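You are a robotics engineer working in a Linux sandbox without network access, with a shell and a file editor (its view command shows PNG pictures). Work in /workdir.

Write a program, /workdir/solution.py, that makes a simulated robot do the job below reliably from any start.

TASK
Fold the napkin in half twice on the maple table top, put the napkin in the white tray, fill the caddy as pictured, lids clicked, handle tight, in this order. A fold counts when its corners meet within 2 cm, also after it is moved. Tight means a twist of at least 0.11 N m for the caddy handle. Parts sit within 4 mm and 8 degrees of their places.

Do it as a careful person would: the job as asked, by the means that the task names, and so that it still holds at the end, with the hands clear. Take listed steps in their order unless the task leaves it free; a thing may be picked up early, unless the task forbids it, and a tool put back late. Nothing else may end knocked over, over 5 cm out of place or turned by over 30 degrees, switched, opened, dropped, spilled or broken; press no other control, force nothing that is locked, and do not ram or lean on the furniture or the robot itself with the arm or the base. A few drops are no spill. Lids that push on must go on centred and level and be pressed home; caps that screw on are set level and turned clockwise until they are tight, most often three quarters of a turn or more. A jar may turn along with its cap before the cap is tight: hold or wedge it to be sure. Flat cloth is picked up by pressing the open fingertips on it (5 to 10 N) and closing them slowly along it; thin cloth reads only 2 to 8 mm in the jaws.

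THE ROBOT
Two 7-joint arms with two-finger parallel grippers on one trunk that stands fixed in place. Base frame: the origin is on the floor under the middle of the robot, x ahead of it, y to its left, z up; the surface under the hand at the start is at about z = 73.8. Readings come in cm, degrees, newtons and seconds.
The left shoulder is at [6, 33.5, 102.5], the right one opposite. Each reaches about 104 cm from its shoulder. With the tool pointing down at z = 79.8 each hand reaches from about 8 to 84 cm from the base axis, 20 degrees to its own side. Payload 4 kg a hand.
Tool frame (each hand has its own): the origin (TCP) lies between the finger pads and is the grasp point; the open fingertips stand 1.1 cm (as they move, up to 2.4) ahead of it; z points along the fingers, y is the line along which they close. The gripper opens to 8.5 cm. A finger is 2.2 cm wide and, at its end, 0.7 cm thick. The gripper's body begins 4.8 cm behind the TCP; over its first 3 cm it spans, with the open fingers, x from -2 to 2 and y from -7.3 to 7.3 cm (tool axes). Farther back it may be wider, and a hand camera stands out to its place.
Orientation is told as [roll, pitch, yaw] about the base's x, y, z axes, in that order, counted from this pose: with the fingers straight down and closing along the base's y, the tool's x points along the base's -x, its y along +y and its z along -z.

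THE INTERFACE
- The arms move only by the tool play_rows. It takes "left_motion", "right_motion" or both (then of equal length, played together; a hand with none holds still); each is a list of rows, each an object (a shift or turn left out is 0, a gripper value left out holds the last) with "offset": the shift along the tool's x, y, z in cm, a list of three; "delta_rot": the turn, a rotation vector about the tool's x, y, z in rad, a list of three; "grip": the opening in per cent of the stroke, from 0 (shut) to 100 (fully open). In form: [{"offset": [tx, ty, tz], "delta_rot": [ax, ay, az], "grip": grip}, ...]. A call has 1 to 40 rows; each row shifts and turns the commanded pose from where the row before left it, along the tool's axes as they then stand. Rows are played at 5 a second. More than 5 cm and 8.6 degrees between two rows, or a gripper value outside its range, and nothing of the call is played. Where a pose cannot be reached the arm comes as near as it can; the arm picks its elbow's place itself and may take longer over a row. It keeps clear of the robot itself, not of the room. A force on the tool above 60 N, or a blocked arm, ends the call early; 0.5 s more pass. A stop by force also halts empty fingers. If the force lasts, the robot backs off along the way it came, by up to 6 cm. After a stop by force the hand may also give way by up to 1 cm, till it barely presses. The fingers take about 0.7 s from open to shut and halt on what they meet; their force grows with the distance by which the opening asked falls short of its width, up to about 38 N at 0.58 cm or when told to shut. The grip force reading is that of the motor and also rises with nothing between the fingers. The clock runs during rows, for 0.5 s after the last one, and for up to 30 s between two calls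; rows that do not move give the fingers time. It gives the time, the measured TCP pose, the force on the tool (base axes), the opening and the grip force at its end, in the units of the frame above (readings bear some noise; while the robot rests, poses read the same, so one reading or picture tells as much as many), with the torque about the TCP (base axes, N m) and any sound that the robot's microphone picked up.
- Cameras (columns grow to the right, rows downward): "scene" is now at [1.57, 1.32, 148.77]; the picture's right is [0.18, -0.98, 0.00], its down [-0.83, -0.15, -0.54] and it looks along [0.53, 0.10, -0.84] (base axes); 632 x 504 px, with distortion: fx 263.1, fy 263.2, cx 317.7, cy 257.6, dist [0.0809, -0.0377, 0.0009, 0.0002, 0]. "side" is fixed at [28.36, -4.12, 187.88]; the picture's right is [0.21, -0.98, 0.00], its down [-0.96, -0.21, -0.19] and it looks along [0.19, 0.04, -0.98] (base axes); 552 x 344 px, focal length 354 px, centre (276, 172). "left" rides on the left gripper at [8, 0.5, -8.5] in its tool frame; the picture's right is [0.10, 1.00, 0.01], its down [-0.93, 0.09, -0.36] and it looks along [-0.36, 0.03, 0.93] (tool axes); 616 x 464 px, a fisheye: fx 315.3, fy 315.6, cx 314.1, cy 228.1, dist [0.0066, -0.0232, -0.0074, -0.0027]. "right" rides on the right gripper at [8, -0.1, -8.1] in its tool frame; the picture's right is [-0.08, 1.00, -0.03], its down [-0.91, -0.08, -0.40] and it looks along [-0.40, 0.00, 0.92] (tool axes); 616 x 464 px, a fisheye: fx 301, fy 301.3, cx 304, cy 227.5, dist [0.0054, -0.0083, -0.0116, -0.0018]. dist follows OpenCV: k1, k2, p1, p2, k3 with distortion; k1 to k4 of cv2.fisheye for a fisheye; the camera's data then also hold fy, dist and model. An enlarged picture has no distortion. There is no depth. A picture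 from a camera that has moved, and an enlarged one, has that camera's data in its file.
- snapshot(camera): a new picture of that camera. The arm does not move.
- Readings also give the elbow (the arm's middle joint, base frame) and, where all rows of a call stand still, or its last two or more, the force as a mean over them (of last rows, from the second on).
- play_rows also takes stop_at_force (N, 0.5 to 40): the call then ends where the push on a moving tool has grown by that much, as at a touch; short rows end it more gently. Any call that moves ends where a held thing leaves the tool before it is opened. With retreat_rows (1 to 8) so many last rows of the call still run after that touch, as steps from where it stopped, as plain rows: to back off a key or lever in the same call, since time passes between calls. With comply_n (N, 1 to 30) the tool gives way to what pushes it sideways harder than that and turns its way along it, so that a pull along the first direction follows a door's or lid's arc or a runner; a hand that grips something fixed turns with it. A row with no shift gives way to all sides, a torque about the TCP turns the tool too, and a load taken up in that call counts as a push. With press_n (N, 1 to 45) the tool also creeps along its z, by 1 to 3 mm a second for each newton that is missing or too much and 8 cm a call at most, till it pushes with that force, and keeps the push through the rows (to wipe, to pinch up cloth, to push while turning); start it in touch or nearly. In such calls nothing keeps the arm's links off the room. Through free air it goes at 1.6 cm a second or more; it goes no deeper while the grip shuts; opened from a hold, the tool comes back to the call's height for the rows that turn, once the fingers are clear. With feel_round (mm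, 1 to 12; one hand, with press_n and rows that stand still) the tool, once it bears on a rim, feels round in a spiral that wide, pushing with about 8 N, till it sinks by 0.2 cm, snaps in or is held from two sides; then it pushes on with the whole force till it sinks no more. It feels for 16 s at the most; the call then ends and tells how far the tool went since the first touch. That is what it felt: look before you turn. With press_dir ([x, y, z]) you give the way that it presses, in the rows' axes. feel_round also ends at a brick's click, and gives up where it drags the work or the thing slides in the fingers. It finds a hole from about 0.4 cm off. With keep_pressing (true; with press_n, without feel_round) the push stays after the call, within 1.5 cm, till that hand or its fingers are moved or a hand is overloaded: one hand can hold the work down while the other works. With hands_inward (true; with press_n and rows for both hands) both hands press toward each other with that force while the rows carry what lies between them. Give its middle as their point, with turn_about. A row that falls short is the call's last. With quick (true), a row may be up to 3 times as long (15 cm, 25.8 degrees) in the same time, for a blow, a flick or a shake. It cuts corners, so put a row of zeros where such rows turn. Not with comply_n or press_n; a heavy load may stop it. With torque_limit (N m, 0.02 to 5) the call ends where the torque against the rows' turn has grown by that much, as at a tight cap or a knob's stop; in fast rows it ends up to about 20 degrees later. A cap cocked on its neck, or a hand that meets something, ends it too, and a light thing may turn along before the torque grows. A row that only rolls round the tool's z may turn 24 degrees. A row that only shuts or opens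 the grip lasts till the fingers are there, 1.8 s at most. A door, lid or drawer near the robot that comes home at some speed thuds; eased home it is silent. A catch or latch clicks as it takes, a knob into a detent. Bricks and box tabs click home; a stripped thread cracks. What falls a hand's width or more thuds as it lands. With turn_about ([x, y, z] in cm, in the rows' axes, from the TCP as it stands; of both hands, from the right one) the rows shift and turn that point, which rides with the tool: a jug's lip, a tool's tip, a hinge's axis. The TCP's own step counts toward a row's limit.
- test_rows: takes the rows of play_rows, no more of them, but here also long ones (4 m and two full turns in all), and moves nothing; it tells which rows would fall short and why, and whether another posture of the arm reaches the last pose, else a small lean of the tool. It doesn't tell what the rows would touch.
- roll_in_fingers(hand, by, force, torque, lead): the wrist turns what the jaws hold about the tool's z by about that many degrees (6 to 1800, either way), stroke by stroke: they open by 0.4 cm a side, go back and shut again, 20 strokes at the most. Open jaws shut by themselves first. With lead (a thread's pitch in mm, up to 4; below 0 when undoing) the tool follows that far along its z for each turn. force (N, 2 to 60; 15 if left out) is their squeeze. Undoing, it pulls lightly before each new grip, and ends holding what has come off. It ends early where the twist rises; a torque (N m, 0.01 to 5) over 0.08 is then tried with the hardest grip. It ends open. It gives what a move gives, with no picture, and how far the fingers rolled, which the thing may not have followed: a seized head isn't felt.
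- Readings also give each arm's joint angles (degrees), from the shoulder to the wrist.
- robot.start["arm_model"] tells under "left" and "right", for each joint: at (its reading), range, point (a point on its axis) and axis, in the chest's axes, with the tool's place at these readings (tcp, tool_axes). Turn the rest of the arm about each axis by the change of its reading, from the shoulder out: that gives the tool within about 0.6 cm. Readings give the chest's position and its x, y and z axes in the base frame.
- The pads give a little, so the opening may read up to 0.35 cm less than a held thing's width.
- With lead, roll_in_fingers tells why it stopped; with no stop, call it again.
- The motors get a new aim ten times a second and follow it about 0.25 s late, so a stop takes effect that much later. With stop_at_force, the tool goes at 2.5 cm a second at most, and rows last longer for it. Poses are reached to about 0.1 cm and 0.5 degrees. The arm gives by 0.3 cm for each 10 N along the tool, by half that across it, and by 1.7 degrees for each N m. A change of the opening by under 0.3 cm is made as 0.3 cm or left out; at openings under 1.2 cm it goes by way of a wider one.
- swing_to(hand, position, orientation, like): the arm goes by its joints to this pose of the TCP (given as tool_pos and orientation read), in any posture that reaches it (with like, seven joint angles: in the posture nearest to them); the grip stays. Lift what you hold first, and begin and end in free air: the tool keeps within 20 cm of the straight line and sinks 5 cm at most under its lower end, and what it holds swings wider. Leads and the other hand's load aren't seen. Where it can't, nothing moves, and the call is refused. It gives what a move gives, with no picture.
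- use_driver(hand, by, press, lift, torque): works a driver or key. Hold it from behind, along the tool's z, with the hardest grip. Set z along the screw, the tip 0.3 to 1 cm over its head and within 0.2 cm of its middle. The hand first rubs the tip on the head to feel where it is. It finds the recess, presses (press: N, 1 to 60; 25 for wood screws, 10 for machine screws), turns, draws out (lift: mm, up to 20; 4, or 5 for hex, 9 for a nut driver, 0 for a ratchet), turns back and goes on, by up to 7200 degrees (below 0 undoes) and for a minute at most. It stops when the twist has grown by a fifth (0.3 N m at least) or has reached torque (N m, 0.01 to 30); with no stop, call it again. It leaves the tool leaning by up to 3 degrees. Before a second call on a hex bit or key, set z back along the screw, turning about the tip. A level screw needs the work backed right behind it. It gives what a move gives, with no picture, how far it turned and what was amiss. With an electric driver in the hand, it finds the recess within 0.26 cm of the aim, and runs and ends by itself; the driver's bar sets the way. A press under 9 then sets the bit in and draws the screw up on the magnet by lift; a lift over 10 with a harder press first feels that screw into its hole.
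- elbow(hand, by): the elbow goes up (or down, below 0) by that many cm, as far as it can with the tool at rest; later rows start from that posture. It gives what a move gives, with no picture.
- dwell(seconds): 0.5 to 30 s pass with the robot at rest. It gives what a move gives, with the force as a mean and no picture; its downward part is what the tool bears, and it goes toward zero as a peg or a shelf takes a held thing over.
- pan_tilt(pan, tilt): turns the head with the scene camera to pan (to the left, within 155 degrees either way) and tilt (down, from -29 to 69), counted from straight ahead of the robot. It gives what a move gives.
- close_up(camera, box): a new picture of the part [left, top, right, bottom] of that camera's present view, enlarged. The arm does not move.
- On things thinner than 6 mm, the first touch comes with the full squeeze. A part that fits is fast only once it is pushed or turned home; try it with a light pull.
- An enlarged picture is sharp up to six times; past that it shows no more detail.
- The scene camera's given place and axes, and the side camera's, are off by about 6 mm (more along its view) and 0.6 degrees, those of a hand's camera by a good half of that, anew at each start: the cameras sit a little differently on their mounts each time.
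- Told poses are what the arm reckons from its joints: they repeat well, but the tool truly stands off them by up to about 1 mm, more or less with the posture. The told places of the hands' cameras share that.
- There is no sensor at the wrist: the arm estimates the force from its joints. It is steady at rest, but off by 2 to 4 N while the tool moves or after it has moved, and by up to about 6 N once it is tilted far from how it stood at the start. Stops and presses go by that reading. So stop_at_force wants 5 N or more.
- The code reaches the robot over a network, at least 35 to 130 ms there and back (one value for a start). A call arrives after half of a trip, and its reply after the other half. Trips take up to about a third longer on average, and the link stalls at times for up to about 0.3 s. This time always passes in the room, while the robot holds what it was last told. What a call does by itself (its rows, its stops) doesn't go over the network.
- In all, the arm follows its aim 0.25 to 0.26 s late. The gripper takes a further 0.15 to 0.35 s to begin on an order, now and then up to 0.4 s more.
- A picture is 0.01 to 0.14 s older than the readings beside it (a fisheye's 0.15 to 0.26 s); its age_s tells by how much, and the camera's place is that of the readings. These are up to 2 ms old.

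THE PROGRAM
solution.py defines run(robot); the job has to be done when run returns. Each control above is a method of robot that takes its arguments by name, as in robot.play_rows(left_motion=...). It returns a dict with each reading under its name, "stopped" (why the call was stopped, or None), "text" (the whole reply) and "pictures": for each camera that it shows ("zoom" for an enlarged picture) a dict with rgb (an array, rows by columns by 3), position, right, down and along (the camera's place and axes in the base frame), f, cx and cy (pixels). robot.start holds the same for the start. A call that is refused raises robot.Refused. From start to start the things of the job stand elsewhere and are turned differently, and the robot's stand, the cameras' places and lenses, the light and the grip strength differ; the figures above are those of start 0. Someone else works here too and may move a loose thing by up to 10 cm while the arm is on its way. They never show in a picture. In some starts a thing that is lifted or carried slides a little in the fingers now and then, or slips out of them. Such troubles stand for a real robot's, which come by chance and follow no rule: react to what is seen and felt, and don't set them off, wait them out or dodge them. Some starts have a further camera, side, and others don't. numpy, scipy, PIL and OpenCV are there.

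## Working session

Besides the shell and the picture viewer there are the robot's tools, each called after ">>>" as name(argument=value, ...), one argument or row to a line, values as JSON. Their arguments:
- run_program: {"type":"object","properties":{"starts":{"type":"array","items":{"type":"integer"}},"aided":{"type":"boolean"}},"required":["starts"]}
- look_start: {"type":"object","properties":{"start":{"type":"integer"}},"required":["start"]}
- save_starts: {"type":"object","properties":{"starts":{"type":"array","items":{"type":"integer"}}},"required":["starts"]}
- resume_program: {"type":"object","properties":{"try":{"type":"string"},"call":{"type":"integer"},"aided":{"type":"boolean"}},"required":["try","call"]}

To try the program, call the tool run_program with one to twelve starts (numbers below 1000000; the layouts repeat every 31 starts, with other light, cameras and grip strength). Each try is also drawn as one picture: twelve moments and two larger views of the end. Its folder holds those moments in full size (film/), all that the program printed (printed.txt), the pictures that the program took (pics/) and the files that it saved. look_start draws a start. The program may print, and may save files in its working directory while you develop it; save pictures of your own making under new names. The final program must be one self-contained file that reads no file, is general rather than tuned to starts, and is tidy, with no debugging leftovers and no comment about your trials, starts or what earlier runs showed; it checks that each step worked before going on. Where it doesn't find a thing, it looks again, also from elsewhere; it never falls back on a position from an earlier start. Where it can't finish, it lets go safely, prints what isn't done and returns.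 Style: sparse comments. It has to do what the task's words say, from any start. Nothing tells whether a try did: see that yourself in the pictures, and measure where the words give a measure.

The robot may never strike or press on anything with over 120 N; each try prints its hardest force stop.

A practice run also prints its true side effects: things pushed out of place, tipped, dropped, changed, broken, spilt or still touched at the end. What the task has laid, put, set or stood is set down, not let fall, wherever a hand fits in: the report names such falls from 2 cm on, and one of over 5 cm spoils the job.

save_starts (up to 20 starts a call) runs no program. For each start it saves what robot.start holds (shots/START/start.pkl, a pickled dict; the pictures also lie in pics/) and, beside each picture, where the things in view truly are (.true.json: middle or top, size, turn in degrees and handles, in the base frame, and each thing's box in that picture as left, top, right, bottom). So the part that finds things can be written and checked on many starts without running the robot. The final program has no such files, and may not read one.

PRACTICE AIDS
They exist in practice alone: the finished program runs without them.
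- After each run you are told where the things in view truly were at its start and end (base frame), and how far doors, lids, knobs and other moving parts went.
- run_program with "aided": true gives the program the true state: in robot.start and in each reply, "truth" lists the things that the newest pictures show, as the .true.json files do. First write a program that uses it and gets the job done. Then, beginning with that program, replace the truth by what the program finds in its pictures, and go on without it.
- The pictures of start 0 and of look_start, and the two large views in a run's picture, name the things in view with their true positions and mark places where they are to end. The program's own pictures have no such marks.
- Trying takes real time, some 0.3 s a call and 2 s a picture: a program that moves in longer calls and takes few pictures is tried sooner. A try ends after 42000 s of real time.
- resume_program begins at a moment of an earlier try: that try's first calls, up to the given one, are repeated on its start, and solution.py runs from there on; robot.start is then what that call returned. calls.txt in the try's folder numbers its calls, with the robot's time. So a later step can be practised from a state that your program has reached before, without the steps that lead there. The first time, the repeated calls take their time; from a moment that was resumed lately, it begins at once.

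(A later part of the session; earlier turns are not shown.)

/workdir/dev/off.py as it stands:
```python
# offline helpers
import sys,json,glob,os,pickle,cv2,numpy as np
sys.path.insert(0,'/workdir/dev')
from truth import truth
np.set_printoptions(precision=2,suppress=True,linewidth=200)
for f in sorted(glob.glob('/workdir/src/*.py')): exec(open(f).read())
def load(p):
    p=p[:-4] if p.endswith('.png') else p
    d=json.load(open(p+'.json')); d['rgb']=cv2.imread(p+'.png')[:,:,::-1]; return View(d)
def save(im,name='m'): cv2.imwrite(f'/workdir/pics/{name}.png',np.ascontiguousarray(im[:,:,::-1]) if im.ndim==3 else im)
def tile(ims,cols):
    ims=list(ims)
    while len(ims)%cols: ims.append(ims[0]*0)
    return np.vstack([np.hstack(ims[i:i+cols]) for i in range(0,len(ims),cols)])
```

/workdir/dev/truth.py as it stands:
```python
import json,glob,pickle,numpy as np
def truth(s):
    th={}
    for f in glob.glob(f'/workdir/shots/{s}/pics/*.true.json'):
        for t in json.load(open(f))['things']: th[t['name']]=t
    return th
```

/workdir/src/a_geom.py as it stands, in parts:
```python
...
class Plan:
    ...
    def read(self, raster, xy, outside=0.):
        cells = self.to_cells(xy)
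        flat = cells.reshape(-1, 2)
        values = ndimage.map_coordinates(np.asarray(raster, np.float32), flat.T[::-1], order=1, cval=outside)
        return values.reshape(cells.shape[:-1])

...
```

View /workdir/pics/m.png

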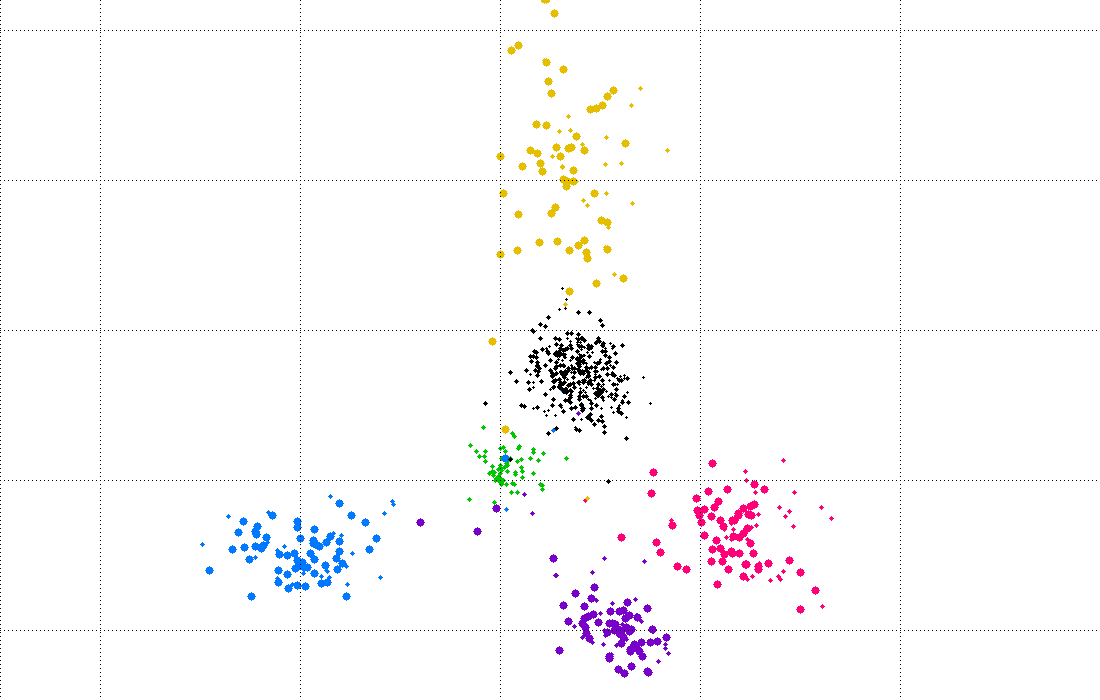

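>>> run_program(
  starts=[2,19,22,23,25,29],
  aided=true,
)

```text
start 2: the program ran to its end; ended at 34 s after 27 calls; force stops 0; side effects: none; picture: runs/027_start2/film.png
truly, at the start (base frame, cm): napkin middle [61.0, 0.1, 77.2], its own corners [[48.8, 4.3, 74.8], [56.3, 0.8, 74.8], [73.1, 1.4, 74.8], [55.2, 0.4, 80.4]], 21% lying open; maple table top top [68.7, 38.9, 74.8], turned -83.0 degrees; tray top [66.0, 29.1, 75.2], turned -122.0 degrees; sprinkle caddy middle [68.1, -23.0, 76.6], turned -84.0 degrees; pink sprinkle shaker middle [45.2, -22.7, 77.8], turned -102.0 degrees; blue sprinkle shaker middle [57.3, -37.1, 77.8], turned -180.0 degrees; yellow sprinkle shaker middle [72.4, -34.2, 77.8], turned -162.0 degrees; purple sprinkle shaker middle [53.8, -32.0, 77.8], turned 42.0 degrees; pink shaker lid middle [62.8, -41.1, 75.5], turned 45.0 degrees; blue shaker lid middle [51.3, -41.9, 75.5], turned -72.0 degrees; yellow shaker lid middle [79.3, -39.9, 75.5], turned -125.0 degrees; purple shaker lid middle [58.6, -12.7, 75.5], turned 17.0 degrees; caddy handle middle [77.9, -22.4, 76.2], turned 101.0 degrees; white tray middle [66.0, 29.1, 75.8], turned -122.0 degrees; white pack middle [45.2, 42.4, 75.8], turned -113.0 degrees
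truly, at the end (base frame, cm): napkin middle [61.0, 0.1, 77.2], its own corners [[48.8, 4.3, 74.8], [56.3, 0.8, 74.8], [73.1, 1.4, 74.8], [55.2, 0.4, 80.4]], 21% lying open; maple table top top [68.7, 38.9, 74.8], turned -83.0 degrees; tray top [66.0, 29.1, 75.2], turned -122.0 degrees; sprinkle caddy middle [68.1, -23.0, 76.6], turned -84.0 degrees; pink sprinkle shaker middle [45.2, -22.7, 77.8], turned -102.0 degrees; blue sprinkle shaker middle [57.3, -37.1, 77.8], turned -180.0 degrees; yellow sprinkle shaker middle [72.4, -34.2, 77.8], turned -162.0 degrees; purple sprinkle shaker middle [53.8, -32.0, 77.8], turned 42.0 degrees; pink shaker lid middle [62.8, -41.1, 75.5], turned 45.0 degrees; blue shaker lid middle [51.3, -41.9, 75.5], turned -72.0 degrees; yellow shaker lid middle [79.3, -39.9, 75.5], turned -125.0 degrees; purple shaker lid middle [58.6, -12.7, 75.5], turned 17.0 degrees; caddy handle middle [77.9, -22.4, 76.2], turned 101.0 degrees; pink pack middle [44.7, 57.2, 75.8], turned -81.0 degrees; white pack middle [45.2, 42.4, 75.8], turned -113.0 degrees; pink pretzel box left front ear middle [40.6, 70.8, 74.9], turned to -0.0 degrees (shut 90.0, open 0.0)
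truly, parts that move: pink pretzel box left front ear turns from 90 (shut) to 0 (open) degrees: -0 at the start, -0 to -0 on the way, -0 at the end

start 19: the program ran to its end; ended at 33 s after 27 calls; force stops 0; side effects: none; picture: runs/027_start19/film.png
truly, at the start (base frame, cm): napkin middle [70.9, 3.8, 75.0], its own corners [[67.7, 14.3, 73.1], [67.5, 6.3, 73.1], [66.0, -1.9, 76.1], [66.6, 7.0, 73.1]], 22% lying open; maple table top top [84.7, 39.8, 73.1], turned -94.0 degrees; tray top [69.4, 33.7, 73.5], turned -78.0 degrees; sprinkle caddy middle [75.4, -19.9, 74.9], turned -97.0 degrees; pink sprinkle shaker middle [70.1, -40.0, 76.1], turned 92.0 degrees; blue sprinkle shaker middle [60.2, -25.9, 76.1], turned -126.0 degrees; yellow sprinkle shaker middle [82.4, -38.8, 76.1], turned -117.0 degrees; purple sprinkle shaker middle [66.1, -35.7, 76.1], turned -124.0 degrees; pink shaker lid middle [50.4, -16.9, 73.8], turned 169.0 degrees; blue shaker lid middle [56.4, -34.6, 73.8], turned 111.0 degrees; yellow shaker lid middle [75.4, -30.2, 73.8], turned 133.0 degrees; purple shaker lid middle [63.3, -0.3, 73.8], turned 169.0 degrees; caddy handle middle [62.9, -14.0, 74.5], turned -71.0 degrees; white tray middle [69.4, 33.7, 74.1], turned -78.0 degrees
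truly, at the end (base frame, cm): napkin middle [70.9, 3.8, 75.0], its own corners [[67.7, 14.3, 73.1], [67.5, 6.3, 73.1], [66.0, -1.9, 76.1], [66.6, 7.0, 73.1]], 22% lying open; maple table top top [84.7, 39.8, 73.1], turned -94.0 degrees; tray top [69.4, 33.7, 73.5], turned -78.0 degrees; sprinkle caddy middle [75.4, -19.9, 74.9], turned -97.0 degrees; pink sprinkle shaker middle [70.1, -40.0, 76.1], turned 92.0 degrees; blue sprinkle shaker middle [60.2, -25.9, 76.1], turned -126.0 degrees; yellow sprinkle shaker middle [82.4, -38.8, 76.1], turned -117.0 degrees; purple sprinkle shaker middle [66.1, -35.7, 76.1], turned -124.0 degrees; pink shaker lid middle [50.4, -16.9, 73.8], turned 169.0 degrees; blue shaker lid middle [56.4, -34.6, 73.8], turned 111.0 degrees; yellow shaker lid middle [75.4, -30.2, 73.8], turned 133.0 degrees; purple shaker lid middle [63.3, -0.3, 73.8], turned 169.0 degrees; caddy handle middle [62.9, -14.0, 74.5], turned -71.0 degrees; caddy leaflet middle [96.7, -10.2, 86.3], turned -93.0 degrees; white pack middle [60.0, 51.9, 74.1], turned -96.0 degrees

start 22: the program ran to its end; ended at 35 s after 27 calls; force stops 0; side effects: none; picture: runs/027_start22/film.png
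truly, at the start (base frame, cm): napkin middle [53.5, 55.5, 76.2], its own corners [[40.2, 59.1, 75.5], [48.0, 52.6, 74.1], [63.6, 58.4, 74.1], [53.5, 52.3, 79.5]], 19% lying open; maple table top top [30.8, 85.3, 74.0], turned -43.0 degrees; tray top [33.9, 77.5, 74.4], turned -31.0 degrees; sprinkle caddy middle [75.0, 35.0, 75.8], turned 18.0 degrees; pink sprinkle shaker middle [61.9, 29.0, 77.0], turned 169.0 degrees; blue sprinkle shaker middle [63.4, 13.0, 77.0], turned 124.0 degrees; yellow sprinkle shaker middle [66.4, 19.2, 77.0], turned -73.0 degrees; purple sprinkle shaker middle [79.8, 21.7, 77.0], turned 9.0 degrees; pink shaker lid middle [58.0, 21.4, 74.7], turned -133.0 degrees; blue shaker lid middle [89.2, 31.9, 74.7], turned 30.0 degrees; yellow shaker lid middle [53.6, 40.4, 74.7], turned 14.0 degrees; purple shaker lid middle [44.7, 37.8, 74.7], turned -176.0 degrees; caddy handle middle [74.0, 13.7, 75.4], turned -34.0 degrees; white tray middle [33.9, 77.5, 75.0], turned -31.0 degrees; caddy leaflet middle [80.7, 64.5, 87.3], turned -50.0 degrees
truly, at the end (base frame, cm): napkin middle [53.5, 55.5, 76.2], its own corners [[40.2, 59.1, 75.5], [48.0, 52.6, 74.1], [63.6, 58.4, 74.1], [53.5, 52.3, 79.5]], 19% lying open; maple table top top [30.8, 85.3, 74.0], turned -43.0 degrees; tray top [33.9, 77.5, 74.4], turned -31.0 degrees; sprinkle caddy middle [75.0, 35.0, 75.8], turned 18.0 degrees; pink sprinkle shaker middle [61.9, 29.0, 77.0], turned 169.0 degrees; blue sprinkle shaker middle [63.4, 13.0, 77.0], turned 124.0 degrees; yellow sprinkle shaker middle [66.4, 19.2, 77.0], turned -73.0 degrees; purple sprinkle shaker middle [79.8, 21.7, 77.0], turned 9.0 degrees; pink shaker lid middle [58.0, 21.4, 74.7], turned -133.0 degrees; blue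 shaker lid middle [89.2, 31.9, 74.7], turned 30.0 degrees; yellow shaker lid middle [53.6, 40.4, 74.7], turned 14.0 degrees; purple shaker lid middle [44.7, 37.8, 74.7], turned -176.0 degrees; caddy handle middle [74.0, 13.7, 75.4], turned -34.0 degrees; caddy leaflet middle [80.7, 64.5, 87.3], turned -50.0 degrees

start 23: the program ran to its end; ended at 34 s after 27 calls; force stops 0; side effects: none; picture: runs/027_start23/film.png
truly, at the start (base frame, cm): napkin middle [51.7, 3.1, 77.3], its own corners [[49.9, 15.8, 75.9], [48.2, 5.3, 74.9], [61.0, -6.8, 74.9], [48.2, 4.1, 77.0]], 22% lying open; maple table top top [62.0, 36.8, 74.8], turned -92.0 degrees; tray top [56.8, 26.5, 75.2], turned -103.0 degrees; sprinkle caddy middle [53.8, -25.2, 76.6], turned -103.0 degrees; pink sprinkle shaker middle [56.5, -41.6, 77.8], turned -30.0 degrees; blue sprinkle shaker middle [33.9, -20.4, 77.8], turned 78.0 degrees; yellow sprinkle shaker middle [32.9, -26.3, 77.8], turned -29.0 degrees; purple sprinkle shaker middle [28.8, -17.4, 77.8], turned 56.0 degrees; pink shaker lid middle [49.4, -44.8, 75.5], turned 77.0 degrees; blue shaker lid middle [37.6, -39.7, 75.5], turned -112.0 degrees; yellow shaker lid middle [39.2, -23.4, 75.5], turned -30.0 degrees; purple shaker lid middle [44.1, -4.6, 75.5], turned 75.0 degrees; caddy handle middle [46.6, -33.9, 76.2], turned 124.0 degrees; white tray middle [56.8, 26.5, 75.8], turned -103.0 degrees; caddy leaflet middle [73.3, -17.3, 88.1], turned -94.0 degrees
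truly, at the end (base frame, cm): napkin middle [51.7, 3.1, 77.3], its own corners [[49.9, 15.8, 75.9], [48.2, 5.3, 74.9], [61.0, -6.8, 74.9], [48.2, 4.1, 77.0]], 22% lying open; maple table top top [62.0, 36.8, 74.8], turned -92.0 degrees; tray top [56.8, 26.5, 75.2], turned -103.0 degrees; sprinkle caddy middle [53.8, -25.2, 76.6], turned -103.0 degrees; pink sprinkle shaker middle [56.5, -41.6, 77.8], turned -30.0 degrees; blue sprinkle shaker middle [33.9, -20.4, 77.8], turned 78.0 degrees; yellow sprinkle shaker middle [32.9, -26.3, 77.8], turned -29.0 degrees; purple sprinkle shaker middle [28.8, -17.4, 77.8], turned 56.0 degrees; pink shaker lid middle [49.4, -44.8, 75.5], turned 77.0 degrees; blue shaker lid middle [37.6, -39.7, 75.5], turned -112.0 degrees; yellow shaker lid middle [39.2, -23.4, 75.5], turned -30.0 degrees; purple shaker lid middle [44.1, -4.6, 75.5], turned 75.0 degrees; caddy handle middle [46.6, -33.9, 76.2], turned 124.0 degrees; white pack middle [39.5, 46.1, 75.9], turned -70.0 degrees; pink pack middle [41.0, 58.5, 75.9], turned -90.0 degrees; brown pack middle [53.5, 58.1, 75.9], turned -94.0 degrees

start 25: the program ran to its end; ended at 35 s after 27 calls; force stops 0; side effects: none; picture: runs/027_start25/film.png
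truly, at the start (base frame, cm): napkin middle [69.4, 0.8, 76.4], its own corners [[61.2, 11.2, 76.5], [64.7, 2.5, 74.4], [81.5, -6.9, 74.4], [66.6, 1.4, 74.6]], 24% lying open; maple table top top [74.7, 38.1, 74.3], turned -88.0 degrees; tray top [57.7, 28.6, 74.7], turned -103.0 degrees; sprinkle caddy middle [69.8, -22.6, 76.1], turned -88.0 degrees; pink sprinkle shaker middle [58.1, -33.7, 77.3], turned 103.0 degrees; blue sprinkle shaker middle [74.8, -35.1, 77.3], turned -36.0 degrees; yellow sprinkle shaker middle [56.5, -19.1, 77.3], turned 103.0 degrees; purple sprinkle shaker middle [63.5, -42.0, 77.3], turned -84.0 degrees; pink shaker lid middle [54.5, -39.3, 75.0], turned 60.0 degrees; blue shaker lid middle [49.3, -6.8, 75.0], turned 97.0 degrees; yellow shaker lid middle [46.8, -27.5, 75.0], turned 123.0 degrees; purple shaker lid middle [46.4, -13.9, 75.0], turned 161.0 degrees; caddy handle middle [88.5, -41.1, 75.7], turned -16.0 degrees; white tray middle [57.7, 28.6, 75.3], turned -103.0 degrees; white pack middle [56.5, 47.1, 75.3], turned -110.0 degrees
truly, at the end (base frame, cm): napkin middle [69.4, 0.8, 76.4], its own corners [[61.2, 11.2, 76.5], [64.7, 2.5, 74.4], [81.5, -6.9, 74.4], [66.6, 1.4, 74.6]], 24% lying open; maple table top top [74.7, 38.1, 74.3], turned -88.0 degrees; tray top [57.7, 28.6, 74.7], turned -103.0 degrees; sprinkle caddy middle [69.8, -22.6, 76.1], turned -88.0 degrees; pink sprinkle shaker middle [58.1, -33.7, 77.3], turned 103.0 degrees; blue sprinkle shaker middle [74.8, -35.1, 77.3], turned -36.0 degrees; yellow sprinkle shaker middle [56.5, -19.1, 77.3], turned 103.0 degrees; purple sprinkle shaker middle [63.5, -42.0, 77.3], turned -84.0 degrees; pink shaker lid middle [54.5, -39.3, 75.0], turned 60.0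 degrees; blue shaker lid middle [49.3, -6.8, 75.0], turned 97.0 degrees; yellow shaker lid middle [46.8, -27.5, 75.0], turned 123.0 degrees; purple shaker lid middle [46.4, -13.9, 75.0], turned 161.0 degrees; caddy handle middle [88.5, -41.1, 75.7], turned -16.0 degrees; pink pack middle [52.1, 58.1, 75.3], turned -86.0 degrees; white pack middle [56.5, 47.1, 75.3], turned -110.0 degrees; pink pretzel box left front ear middle [49.0, 71.9, 74.4], turned to -0.0 degrees (shut 90.0, open 0.0)
truly, parts that move: pink pretzel box left front ear turns from 90 (shut) to 0 (open) degrees: -0 at the start, -0 to -0 on the way, -0 at the end

start 29: the program ran to its end; ended at 34 s after 27 calls; force stops 0; side effects: none; picture: runs/027_start29/film.png
truly, at the start (base frame, cm): napkin middle [48.3, 6.0, 76.9], its own corners [[44.6, 18.7, 76.2], [42.5, 8.9, 74.8], [57.5, -2.0, 74.8], [43.6, 9.2, 79.1]], 21% lying open; maple table top top [60.6, 42.9, 74.8], turned -93.0 degrees; tray top [55.7, 34.8, 75.2], turned -122.0 degrees; sprinkle caddy middle [51.9, -22.0, 76.6], turned -96.0 degrees; pink sprinkle shaker middle [33.8, -16.0, 77.8], turned 10.0 degrees; blue sprinkle shaker middle [39.4, -23.1, 77.8], turned 50.0 degrees; yellow sprinkle shaker middle [27.3, 1.8, 77.8], turned -50.0 degrees; purple sprinkle shaker middle [41.0, -36.0, 77.8], turned -99.0 degrees; pink shaker lid middle [37.1, 4.9, 75.5], turned 48.0 degrees; blue shaker lid middle [55.6, -33.0, 75.5], turned -99.0 degrees; yellow shaker lid middle [34.6, -10.1, 75.5], turned -133.0 degrees; purple shaker lid middle [30.5, -22.2, 75.5], turned 132.0 degrees; caddy handle middle [29.9, -31.8, 76.2], turned 25.0 degrees; white tray middle [55.7, 34.8, 75.8], turned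 -122.0 degrees; caddy leaflet middle [75.0, -10.0, 88.0], turned -91.0 degrees
truly, at the end (base frame, cm): napkin middle [48.3, 6.0, 76.9], its own corners [[44.6, 18.7, 76.2], [42.5, 8.9, 74.8], [57.5, -2.0, 74.8], [43.6, 9.2, 79.1]], 21% lying open; maple table top top [60.6, 42.9, 74.8], turned -93.0 degrees; tray top [55.7, 34.8, 75.2], turned -122.0 degrees; sprinkle caddy middle [51.9, -22.0, 76.6], turned -96.0 degrees; pink sprinkle shaker middle [33.8, -16.0, 77.8], turned 10.0 degrees; blue sprinkle shaker middle [39.4, -23.1, 77.8], turned 50.0 degrees; yellow sprinkle shaker middle [27.3, 1.8, 77.8], turned -50.0 degrees; purple sprinkle shaker middle [41.0, -36.0, 77.8], turned -99.0 degrees; pink shaker lid middle [37.1, 4.9, 75.5], turned 48.0 degrees; blue shaker lid middle [55.6, -33.0, 75.5], turned -99.0 degrees; yellow shaker lid middle [34.6, -10.1, 75.5], turned -133.0 degrees; purple shaker lid middle [30.5, -22.2, 75.5], turned 132.0 degrees; caddy handle middle [29.9, -31.8, 76.2], turned 25.0 degrees; white pack middle [36.7, 57.6, 75.8], turned -116.0 degrees; pink pack middle [40.0, 65.0, 75.8], turned -91.0 degrees; blue pack middle [53.1, 57.8, 75.8], turned -101.0 degrees
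```

```bash
cd /workdir
ls runs/027_start2/pics | grep png | tr '\n' ' '; python3 - <<'EOF'
exec(open('/workdir/dev/off.py').read())
ims=[]
for s in (2,19,22,23,25,29):
    d=f'/workdir/runs/027_start{s}/'; T=pickle.load(open(d+'truth.pkl','rb'))
    sc=load(glob.glob(d+'pics/*scene.png')[0]); ims.append(sc.rgb[60:440])
save(tile(ims,2))
EOF
```

```text
000_left.png 000_right.png 000_scene.png 000_side.png 004_scene.png 005_zoom.png 006_zoom.png 007_zoom.png 008_zoom.png 009_zoom.png 010_zoom.png 012_right.png 015_right.png 017_right.png 020_right.png 023_right.png 025_right.png 027_right.png 030_right.png 032_right.png 
```

View /workdir/pics/m.png

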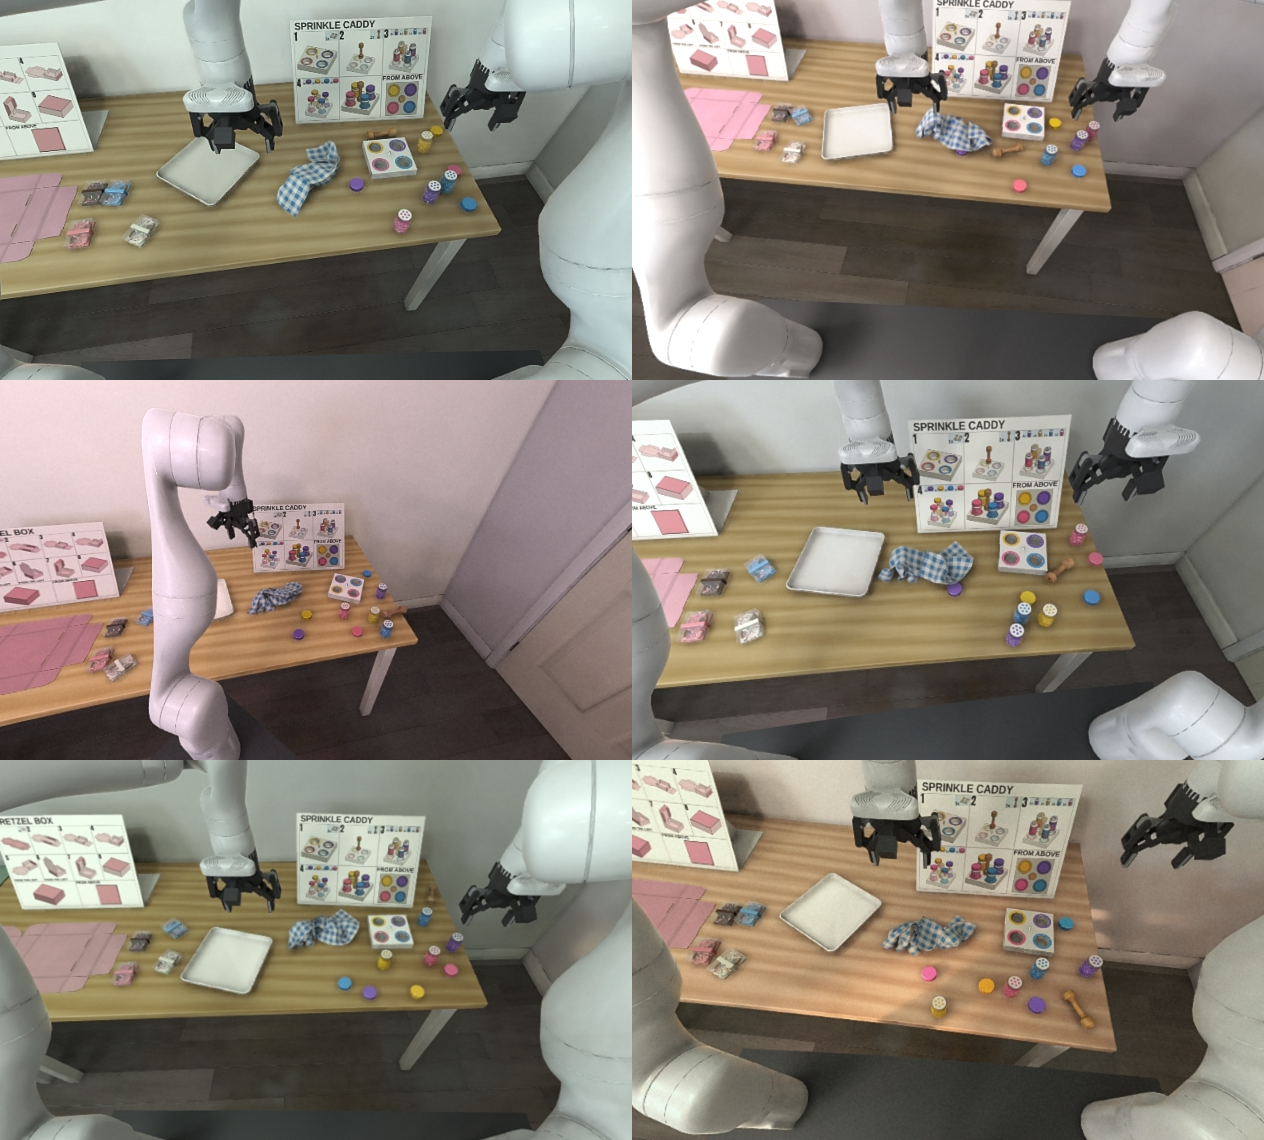

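```bash
cd /workdir && ls && ls src dev runs && cat src/a_geom.py
```

```text
__pycache__
dev
pics
runs
shots
solution.py
src
start0
dev:
__pycache__
base0.py
c1.py
c2.py
c3.py
c4.py
c5.py
cloth0.py
d1.py
devlib.py
e1.py
e10.py
e11.py
e12.py
e13.py
e2.py
e3.py
e4.py
e5.py
e6.py
e7.py
e8.py
e9.py
last.sh
lg.sh
mk.sh
mont.py
off.py
space.py
starts
truth.py

runs:
003_start0
004_start0
005_start0
005_start3
006_start0
007_start0
008_start0
009_start0
010_start0
011_start0
012_start0
013_start0
014_start0
015_start0
016_start0
017_start0
018_start0
019_start0
020_start0
021_start0
022_start0
023_start0
024_start0
025_start0
026_start0
027_start19
027_start2
027_start22
027_start23
027_start25
027_start29

src:
a_geom.py
b_robot.py
"""Fold the napkin twice, lay it in the tray, then assemble the sprinkle caddy."""
import copy
import itertools

import cv2
import numpy as np
from scipy import ndimage, optimize
from scipy.spatial.transform import Rotation

UP = np.array([0., 0., 1.])
TOOL_DOWN = np.diag([-1., 1., -1.])


class Trouble(Exception):
    """A step did not work out."""


def norm(v):
    return float(np.linalg.norm(v))


def unit(v):
    return np.asarray(v, float) / max(norm(v), 1e-9)


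def wrap(angle, period=360.):
    return (angle + period / 2) % period - period / 2


def heading(v):
    return float(np.degrees(np.arctan2(v[1], v[0])))


def way(angle):
    return np.array([np.cos(np.radians(angle)), np.sin(np.radians(angle))])


def perp(v):
    return np.array([-v[1], v[0]])


def at(xy, z):
    return np.array([xy[0], xy[1], z], float)


def turn(axis, angle):
    return Rotation.from_rotvec(unit(axis) * np.radians(angle)).as_matrix()


def rotvec(R):
    return Rotation.from_matrix(R).as_rotvec()


def angle_between(Ra, Rb):
    return float(np.degrees(norm(rotvec(Ra.T @ Rb))))


def tool(yaw, lean=(0., 0.)):
    """Tool axes: turned by yaw, then the fingers swung from straight down toward lean (degrees)."""
    return turn([lean[1], -lean[0], 0.], norm(lean)) @ turn(UP, yaw) @ TOOL_DOWN


def yaw_and_lean(R):
    lean = unit(R[:2, 2]) * np.degrees(np.arccos(np.clip(-R[2, 2], -1, 1)))
    upright = turn([lean[1], -lean[0], 0.], -norm(lean)) @ R
    return heading(-upright[:, 0]), lean


def tip_reach(gap):
    """How far the fingertips stand ahead of the TCP at this opening."""
    return float(np.interp(gap, [0, 2.1, 3.2, 4.2, 5.3, 6.4, 8.5], [2.35, 2.34, 2.28, 2.18, 1.98, 1.71, 1.05]))


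class View:
    """A picture with its camera model."""

    def __init__(self, picture):
        self.rgb = np.ascontiguousarray(picture['rgb'])
        self.eye = np.array(picture['position'], float)
        u, _, vt = np.linalg.svd(np.array([picture['right'], picture['down'], picture['along']], float))
        self.axes = u @ vt
        self.focal = np.array([picture['f'], picture.get('fy', picture['f'])], float)
        self.centre = np.array([picture['cx'], picture['cy']], float) - 0.5
        self.model = picture.get('model')
        self.dist = picture.get('dist')
        self.size = np.array(self.rgb.shape[1::-1])

    def _bend(self, theta):
        return theta * (1 + sum(k * theta ** (2 * i + 2) for i, k in enumerate(self.dist)))

    def project(self, points):
        c = (np.asarray(points, float) - self.eye) @ self.axes.T
        if self.model == 'fisheye':
            r = np.maximum(np.hypot(c[..., 0], c[..., 1]), 1e-9)
            theta = np.arctan2(r, c[..., 2])
            xy = c[..., :2] * (np.where(theta < 1.05, self._bend(theta), 9.) / r)[..., None]
        else:
            xy = c[..., :2] / np.maximum(c[..., 2:], 1e-3)
            if self.dist is not None:
                k1, k2, p1, p2, k3 = self.dist
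                x, y = xy[..., 0], xy[..., 1]
                r2 = np.minimum(x * x + y * y, 2.4)
                gain = 1 + k1 * r2 + k2 * r2 ** 2 + k3 * r2 ** 3
                xy = np.stack([x * gain + 2 * p1 * x * y + p2 * (r2 + 2 * x * x),
                               y * gain + p1 * (r2 + 2 * y * y) + 2 * p2 * x * y], -1)
        return xy * self.focal + self.centre

    def rays(self, pixels):
        xy = (np.asarray(pixels, float) - self.centre) / self.focal
        if self.model == 'fisheye':
            r = np.maximum(np.linalg.norm(xy, axis=-1, keepdims=True), 1e-9)
            table = np.linspace(0, 1.15, 300)
            xy = xy / r * np.tan(np.interp(r, self._bend(table), table))
        elif self.dist is not None:
            xy = cv2.undistortPoints(xy.reshape(-1, 1, 2), np.eye(3), np.array(self.dist, float)).reshape(xy.shape)
        d = np.concatenate([xy, np.ones_like(xy[..., :1])], -1) @ self.axes
        return d / np.linalg.norm(d, axis=-1, keepdims=True)

    def on_plane(self, pixels, z):
        d = self.rays(pixels)
        return self.eye[:2] + d[..., :2] * (z - self.eye[2]) / np.minimum(d[..., 2:], -1e-3)

    def sees(self, points, margin=0):
        px = self.project(points)
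        return np.all((px >= margin) & (px <= self.size - 1 - margin), axis=-1)

    def sample(self, points, image=None):
        """The picture's values at an array of points; zero outside the picture."""
        px = np.clip(self.project(points), -9, 9999).astype(np.float32)
        flat = px.ndim == 2
        px = px[None] if flat else px
        values = cv2.remap(self.rgb if image is None else image, px[..., 0], px[..., 1], cv2.INTER_LINEAR)
        return values[0] if flat else values


class Plan:
    """A square raster of the table seen from above: columns run along x, rows along y."""

    def __init__(self, middle, half, cell):
        self.cell = cell
        self.n = int(round(2 * half / cell)) + 1
        self.origin = np.asarray(middle, float)[:2] - half
        steps = np.arange(self.n) * cell
        self.xy = np.stack(np.meshgrid(steps, steps), -1) + self.origin

    def points(self, z):
        return np.dstack([self.xy, np.broadcast_to(z, self.xy.shape[:2])])

    def to_xy(self, cells):
        return np.asarray(cells, float) * self.cell + self.origin

    def to_cells(self, xy):
        return (np.asarray(xy, float)[..., :2] - self.origin) / self.cell

    def read(self, raster, xy, outside=0.):
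        cells = self.to_cells(xy)
        flat = cells.reshape(-1, 2)
        values = ndimage.map_coordinates(np.asarray(raster, np.float32), flat.T[::-1], order=1, cval=outside)
        return values.reshape(cells.shape[:-1])

    def disc(self, radius):
        k = 2 * max(1, int(round(radius / self.cell))) + 1
        return cv2.getStructuringElement(cv2.MORPH_ELLIPSE, (k, k))
```

```bash
cd /workdir && cat src/b_robot.py && cat dev/devlib.py dev/mk.sh dev/off.py
```

```text
STROKE = 8.5
WRIST = 30.95
STRETCH = 71.5


class Arm:
    """Readings and kinematics of one arm."""

    def __init__(self, bot, name, model):
        self.bot, self.name = bot, name
        self.side = 1 if name == 'left' else -1
        chest = np.array(bot.state['chest position'])
        self.home = np.array(model['at'])
        self.limits = np.array(model['range'])
        self.pivots = np.array(model['point']) + chest
        self.spins = np.array([unit(a) for a in model['axis']])
        self.home_tcp = np.array(model['tcp']) + chest
        self.home_axes = np.array(model['tool_axes']).T
        self.shoulder = at(self.pivots[0], self.pivots[1][2])

    def reading(self, key):
        return np.array(self.bot.state[f'{self.name}_{key}'], float)

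    pos = property(lambda self: self.reading('tool_pos'))
    joints = property(lambda self: self.reading('joint angles'))
    force = property(lambda self: self.reading('force'))
    gap = property(lambda self: float(self.reading('finger_gap')))
    tip = property(lambda self: self.pos + self.axes[:, 2] * tip_reach(self.gap))
    other = property(lambda self: self.bot.right if self.side > 0 else self.bot.left)

    @property
    def axes(self):
        return Rotation.from_euler('xyz', self.reading('orientation'), degrees=True).as_matrix() @ TOOL_DOWN

    def forward(self, joints):
        steps = Rotation.from_rotvec(self.spins * np.radians(joints - self.home)[:, None]).as_matrix()
        R, t, pivots, spins = np.eye(3), np.zeros(3), [], []
        for step, pivot, spin in zip(steps, self.pivots, self.spins):
            pivots.append(R @ pivot + t)
            spins.append(R @ spin)
            R = R @ step
            t = pivots[-1] - R @ pivot
        return R @ self.home_tcp + t, R @ self.home_axes, np.array(pivots), np.array(spins)

    def stretch(self, pos, R):
        return norm(pos - WRIST * R[:, 2] - self.shoulder)

    def bearing(self, pos, R=TOOL_DOWN):
        return heading(at(pos, 0) - WRIST * R[:, 2] - self.shoulder)

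    def roll_of(self, pos, R):
        """The wrist's roll at a pose, roughly; its stops lie near +-175 degrees."""
        return wrap(yaw_and_lean(R)[0] - self.bearing(pos, R) - self.side * 174)

    def path(self, pos, R=None, start=None, speed=4.5, rows=None):
        """Poses on a straight line, the wrist rolling the way round that its stops allow."""
        p0, R0 = start or (self.pos, self.axes)
        pos, R = np.asarray(pos, float), R0 if R is None else R
        (yaw0, lean0), (yaw1, lean1) = yaw_and_lean(R0), yaw_and_lean(R)
        roll0 = self.roll_of(p0, R0)
        if start is None:
            roll0 += 360 * round((-self.side * self.joints[6] - roll0) / 360)
        swung = wrap(self.bearing(pos, R) - self.bearing(p0, R0))
        sweep = wrap(yaw1 - yaw0)
        roll1 = roll0 + sweep - swung
        if abs(roll1) > 180 and abs(sweep) > 2:
            sweep -= 360 * np.sign(roll1)
        swing = norm(lean1 - lean0)
        least = int(np.ceil(max(1, norm(pos - p0) / speed, np.hypot(abs(sweep) + 0.4 * swing, swing) / 8)))
        n = max(least, rows or 0)
        return [(p0 + (pos - p0) * s, tool(yaw0 + sweep * s, lean0 + (lean1 - lean0) * s))
                for s in np.arange(1, n + 1) / n]

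    def rows(self, poses, gaps=None):
        p0, R0 = self.pos, self.axes
        rows = []
        for i, (p, R) in enumerate(poses):
            rows.append({'offset': (R0.T @ (p - p0)).tolist(), 'delta_rot': rotvec(R0.T @ R).tolist()})
            if gaps is not None:
                rows[-1]['grip'] = float(np.clip(100 * np.broadcast_to(gaps, len(poses))[i] / STROKE, 0, 100))
            p0, R0 = p, R
        return rows

    def play(self, rows, **options):
        return self.bot.play({self: rows}, **options)

    def move(self, pos, R=None, gap=None, speed=4.5, settle=0, **options):
        poses = self.path(pos, R, speed=speed)
        return self.play(self.rows(poses + poses[-1:] * settle, gap), **options)

    def shift(self, by, **options):
        return self.move(self.pos + by, **options)

    def grip(self, gap):
        return self.play([{'grip': float(np.clip(100 * gap / STROKE, 0, 100))}])

    def swing(self, pos, R, **options):
        angles = Rotation.from_matrix(R @ TOOL_DOWN).as_euler('xyz', degrees=True)
        return self.bot.call('swing_to', hand=self.name, position=np.asarray(pos, float).tolist(),
                             orientation=angles.tolist(), **options)


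class Bot:
    """The robot's controls with its latest readings."""

    def __init__(self, robot):
        self.robot = robot
        self.state = dict(robot.start)
        self.left, self.right = self.arms = [Arm(self, n, robot.start['arm_model'][n]) for n in ('left', 'right')]
        self.views = {name: View(p) for name, p in robot.start['pictures'].items()}
        self.mounts = {a.name: (a.axes.T @ (self.views[a.name].eye - a.pos), self.views[a.name].axes @ a.axes)
                       for a in self.arms}

    def call(self, control, **arguments):
        reply = getattr(self.robot, control)(**arguments)
        self.state.update(reply)
        return reply

    def play(self, motions, **options):
        """Play rows of one or both arms; gives why they were stopped, or None."""
        count = max(len(rows) for rows in motions.values())
        for first in range(0, count, 40):
            parts = {f'{arm.name}_motion': (rows + [{}] * (count - len(rows)))[first:first + 40]
                     for arm, rows in motions.items()}
            stopped = self.call('play_rows', **parts, **options)['stopped']
            if stopped:
                return stopped
        return None

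    def move_both(self, goals, speed=4.5, gap=None, **options):
        n = max(len(arm.path(*goal, speed=speed)) for arm, goal in goals.items())
        return self.play({arm: arm.rows(arm.path(*goal, rows=n), gap) for arm, goal in goals.items()}, **options)

    def wait(self, seconds):
        self.call('dwell', seconds=seconds)

    def look(self, camera):
        self.views[camera] = View(self.call('snapshot', camera=camera)['pictures'][camera])
        return self.views[camera]

    def lens(self, camera):
        """The camera's present geometry, without taking a picture."""
        view = copy.copy(self.views[camera])
        if camera in self.mounts:
            arm = getattr(self, camera)
            view.eye, view.axes = arm.pos + arm.axes @ self.mounts[camera][0], self.mounts[camera][1] @ arm.axes.T
        return view

    def zoom(self, camera, point, radius):
        lens = self.lens(camera)
        middle = np.clip(lens.project(point), 0, lens.size - 1)
        offset = np.asarray(point) - lens.eye
        depth = norm(offset) if camera in self.mounts else (offset @ lens.axes[2]) ** 2 / norm(offset)
        half = np.clip(lens.focal[0] * np.arctan(radius / depth) / lens.size[1], 1 / 12, 0.45) * lens.size
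        middle = np.clip(middle, half, lens.size - half)
        box = [int(round(v)) for v in (*(middle - half), *(middle + half))]
        return View(self.call('close_up', camera=camera, box=box)['pictures']['zoom'])

    def face(self, point):
        d = np.asarray(point) - self.views['scene'].eye
        tilt = np.degrees(np.arctan2(-d[2], norm(d[:2])))
        self.call('pan_tilt', pan=heading(point), tilt=float(np.clip(tilt, -25, 68)))
        return self.look('scene')


# ---- dev helpers ----
import time, pickle, os, re
_LOG = open('log.txt', 'w', buffering=1)
np.set_printoptions(precision=2, suppress=True, linewidth=200)
def log(*a): print(*a, file=_LOG)
class Spy:
    def __init__(s, robot):
        s._r = robot; s.Refused = robot.Refused; s.n = 0; s.t0 = time.time(); s.truth = {}
        s.resumed = None
        s.start = robot.start
        if 'arm_model' not in robot.start or robot.start.get('time_s', 1) > 0:
            k = int(re.search(r'start(\d+)', os.getcwd()).group(1))
            s.start = pickle.load(open(f'/workdir/dev/starts/{k}.pkl', 'rb')); s.resumed = robot.start
        else:
            k = int(re.search(r'start(\d+)', os.getcwd()).group(1))
            pickle.dump(dict(robot.start), open(f'/workdir/dev/starts/{k}.pkl', 'wb'))
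        s.k = k
        for t in (s.start.get('truth') or []) + (robot.start.get('truth') or []): s.truth[t['name']] = t
    def __getattr__(s, name):
        def f(**kw):
            t = time.time(); s.n += 1
            try: o = getattr(s._r, name)(**kw)
            except s.Refused as e:
                log(f'  #{s.n} {name} REFUSED {e}'); raise
            for th in o.get('truth') or []: s.truth[th['name']] = th
            hs = [h for h in ('left', 'right') if h + '_motion' in kw or kw.get('hand') == h]
            ex = ' '.join(f"{h[0].upper()} {o[h+'_tool_pos']} {o[h+'_orientation']} F{o[h+'_force']} g{o[h+'_finger_gap']} j{[round(x) for x in o[h+'_joint angles']]}" for h in hs if h + '_tool_pos' in o)
            opt = {k: v for k, v in kw.items() if 'motion' not in k and k not in ('hand', 'position', 'orientation', 'like')}
            log(f"  #{s.n} {name} {opt or ''} r{time.time()-t:.1f} t{o.get('time_s','')} {ex} {(o.get('stopped') or '')[:150]}")
            return o
        return f
def dev_bot(robot):
    global SPY
    SPY = Spy(robot); bot = Bot(SPY)
    if SPY.resumed is not None:
        bot.state.update(SPY.resumed)
        if 'left_tool_pos' not in SPY.resumed: bot.wait(0.5)
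        bot.look('scene')
    return bot
def nap(tag=''):
    n = SPY.truth.get('napkin')
    if n: log('NAP', tag, n['own_corners'], 'open', n['lies_open'], 'top', n['top_z'], {k: v for k, v in n.items() if k not in ('own_corners', 'lies_open', 'top_z', 'box', 'name', 'corners')})
    return n and np.array(n['own_corners'])
#!/bin/bash
# mk.sh exp.py : library + dev helpers + experiment -> solution.py
cd /workdir; cat src/*.py dev/devlib.py "$@" > solution.py; python3 -m py_compile solution.py
# offline helpers
import sys,json,glob,os,pickle,cv2,numpy as np
sys.path.insert(0,'/workdir/dev')
from truth import truth
np.set_printoptions(precision=2,suppress=True,linewidth=200)
for f in sorted(glob.glob('/workdir/src/*.py')): exec(open(f).read())
def load(p):
    p=p[:-4] if p.endswith('.png') else p
    d=json.load(open(p+'.json')); d['rgb']=cv2.imread(p+'.png')[:,:,::-1]; return View(d)
def save(im,name='m'): cv2.imwrite(f'/workdir/pics/{name}.png',np.ascontiguousarray(im[:,:,::-1]) if im.ndim==3 else im)
def tile(ims,cols):
    ims=list(ims)
    while len(ims)%cols: ims.append(ims[0]*0)
    return np.vstack([np.hstack(ims[i:i+cols]) for i in range(0,len(ims),cols)])
```

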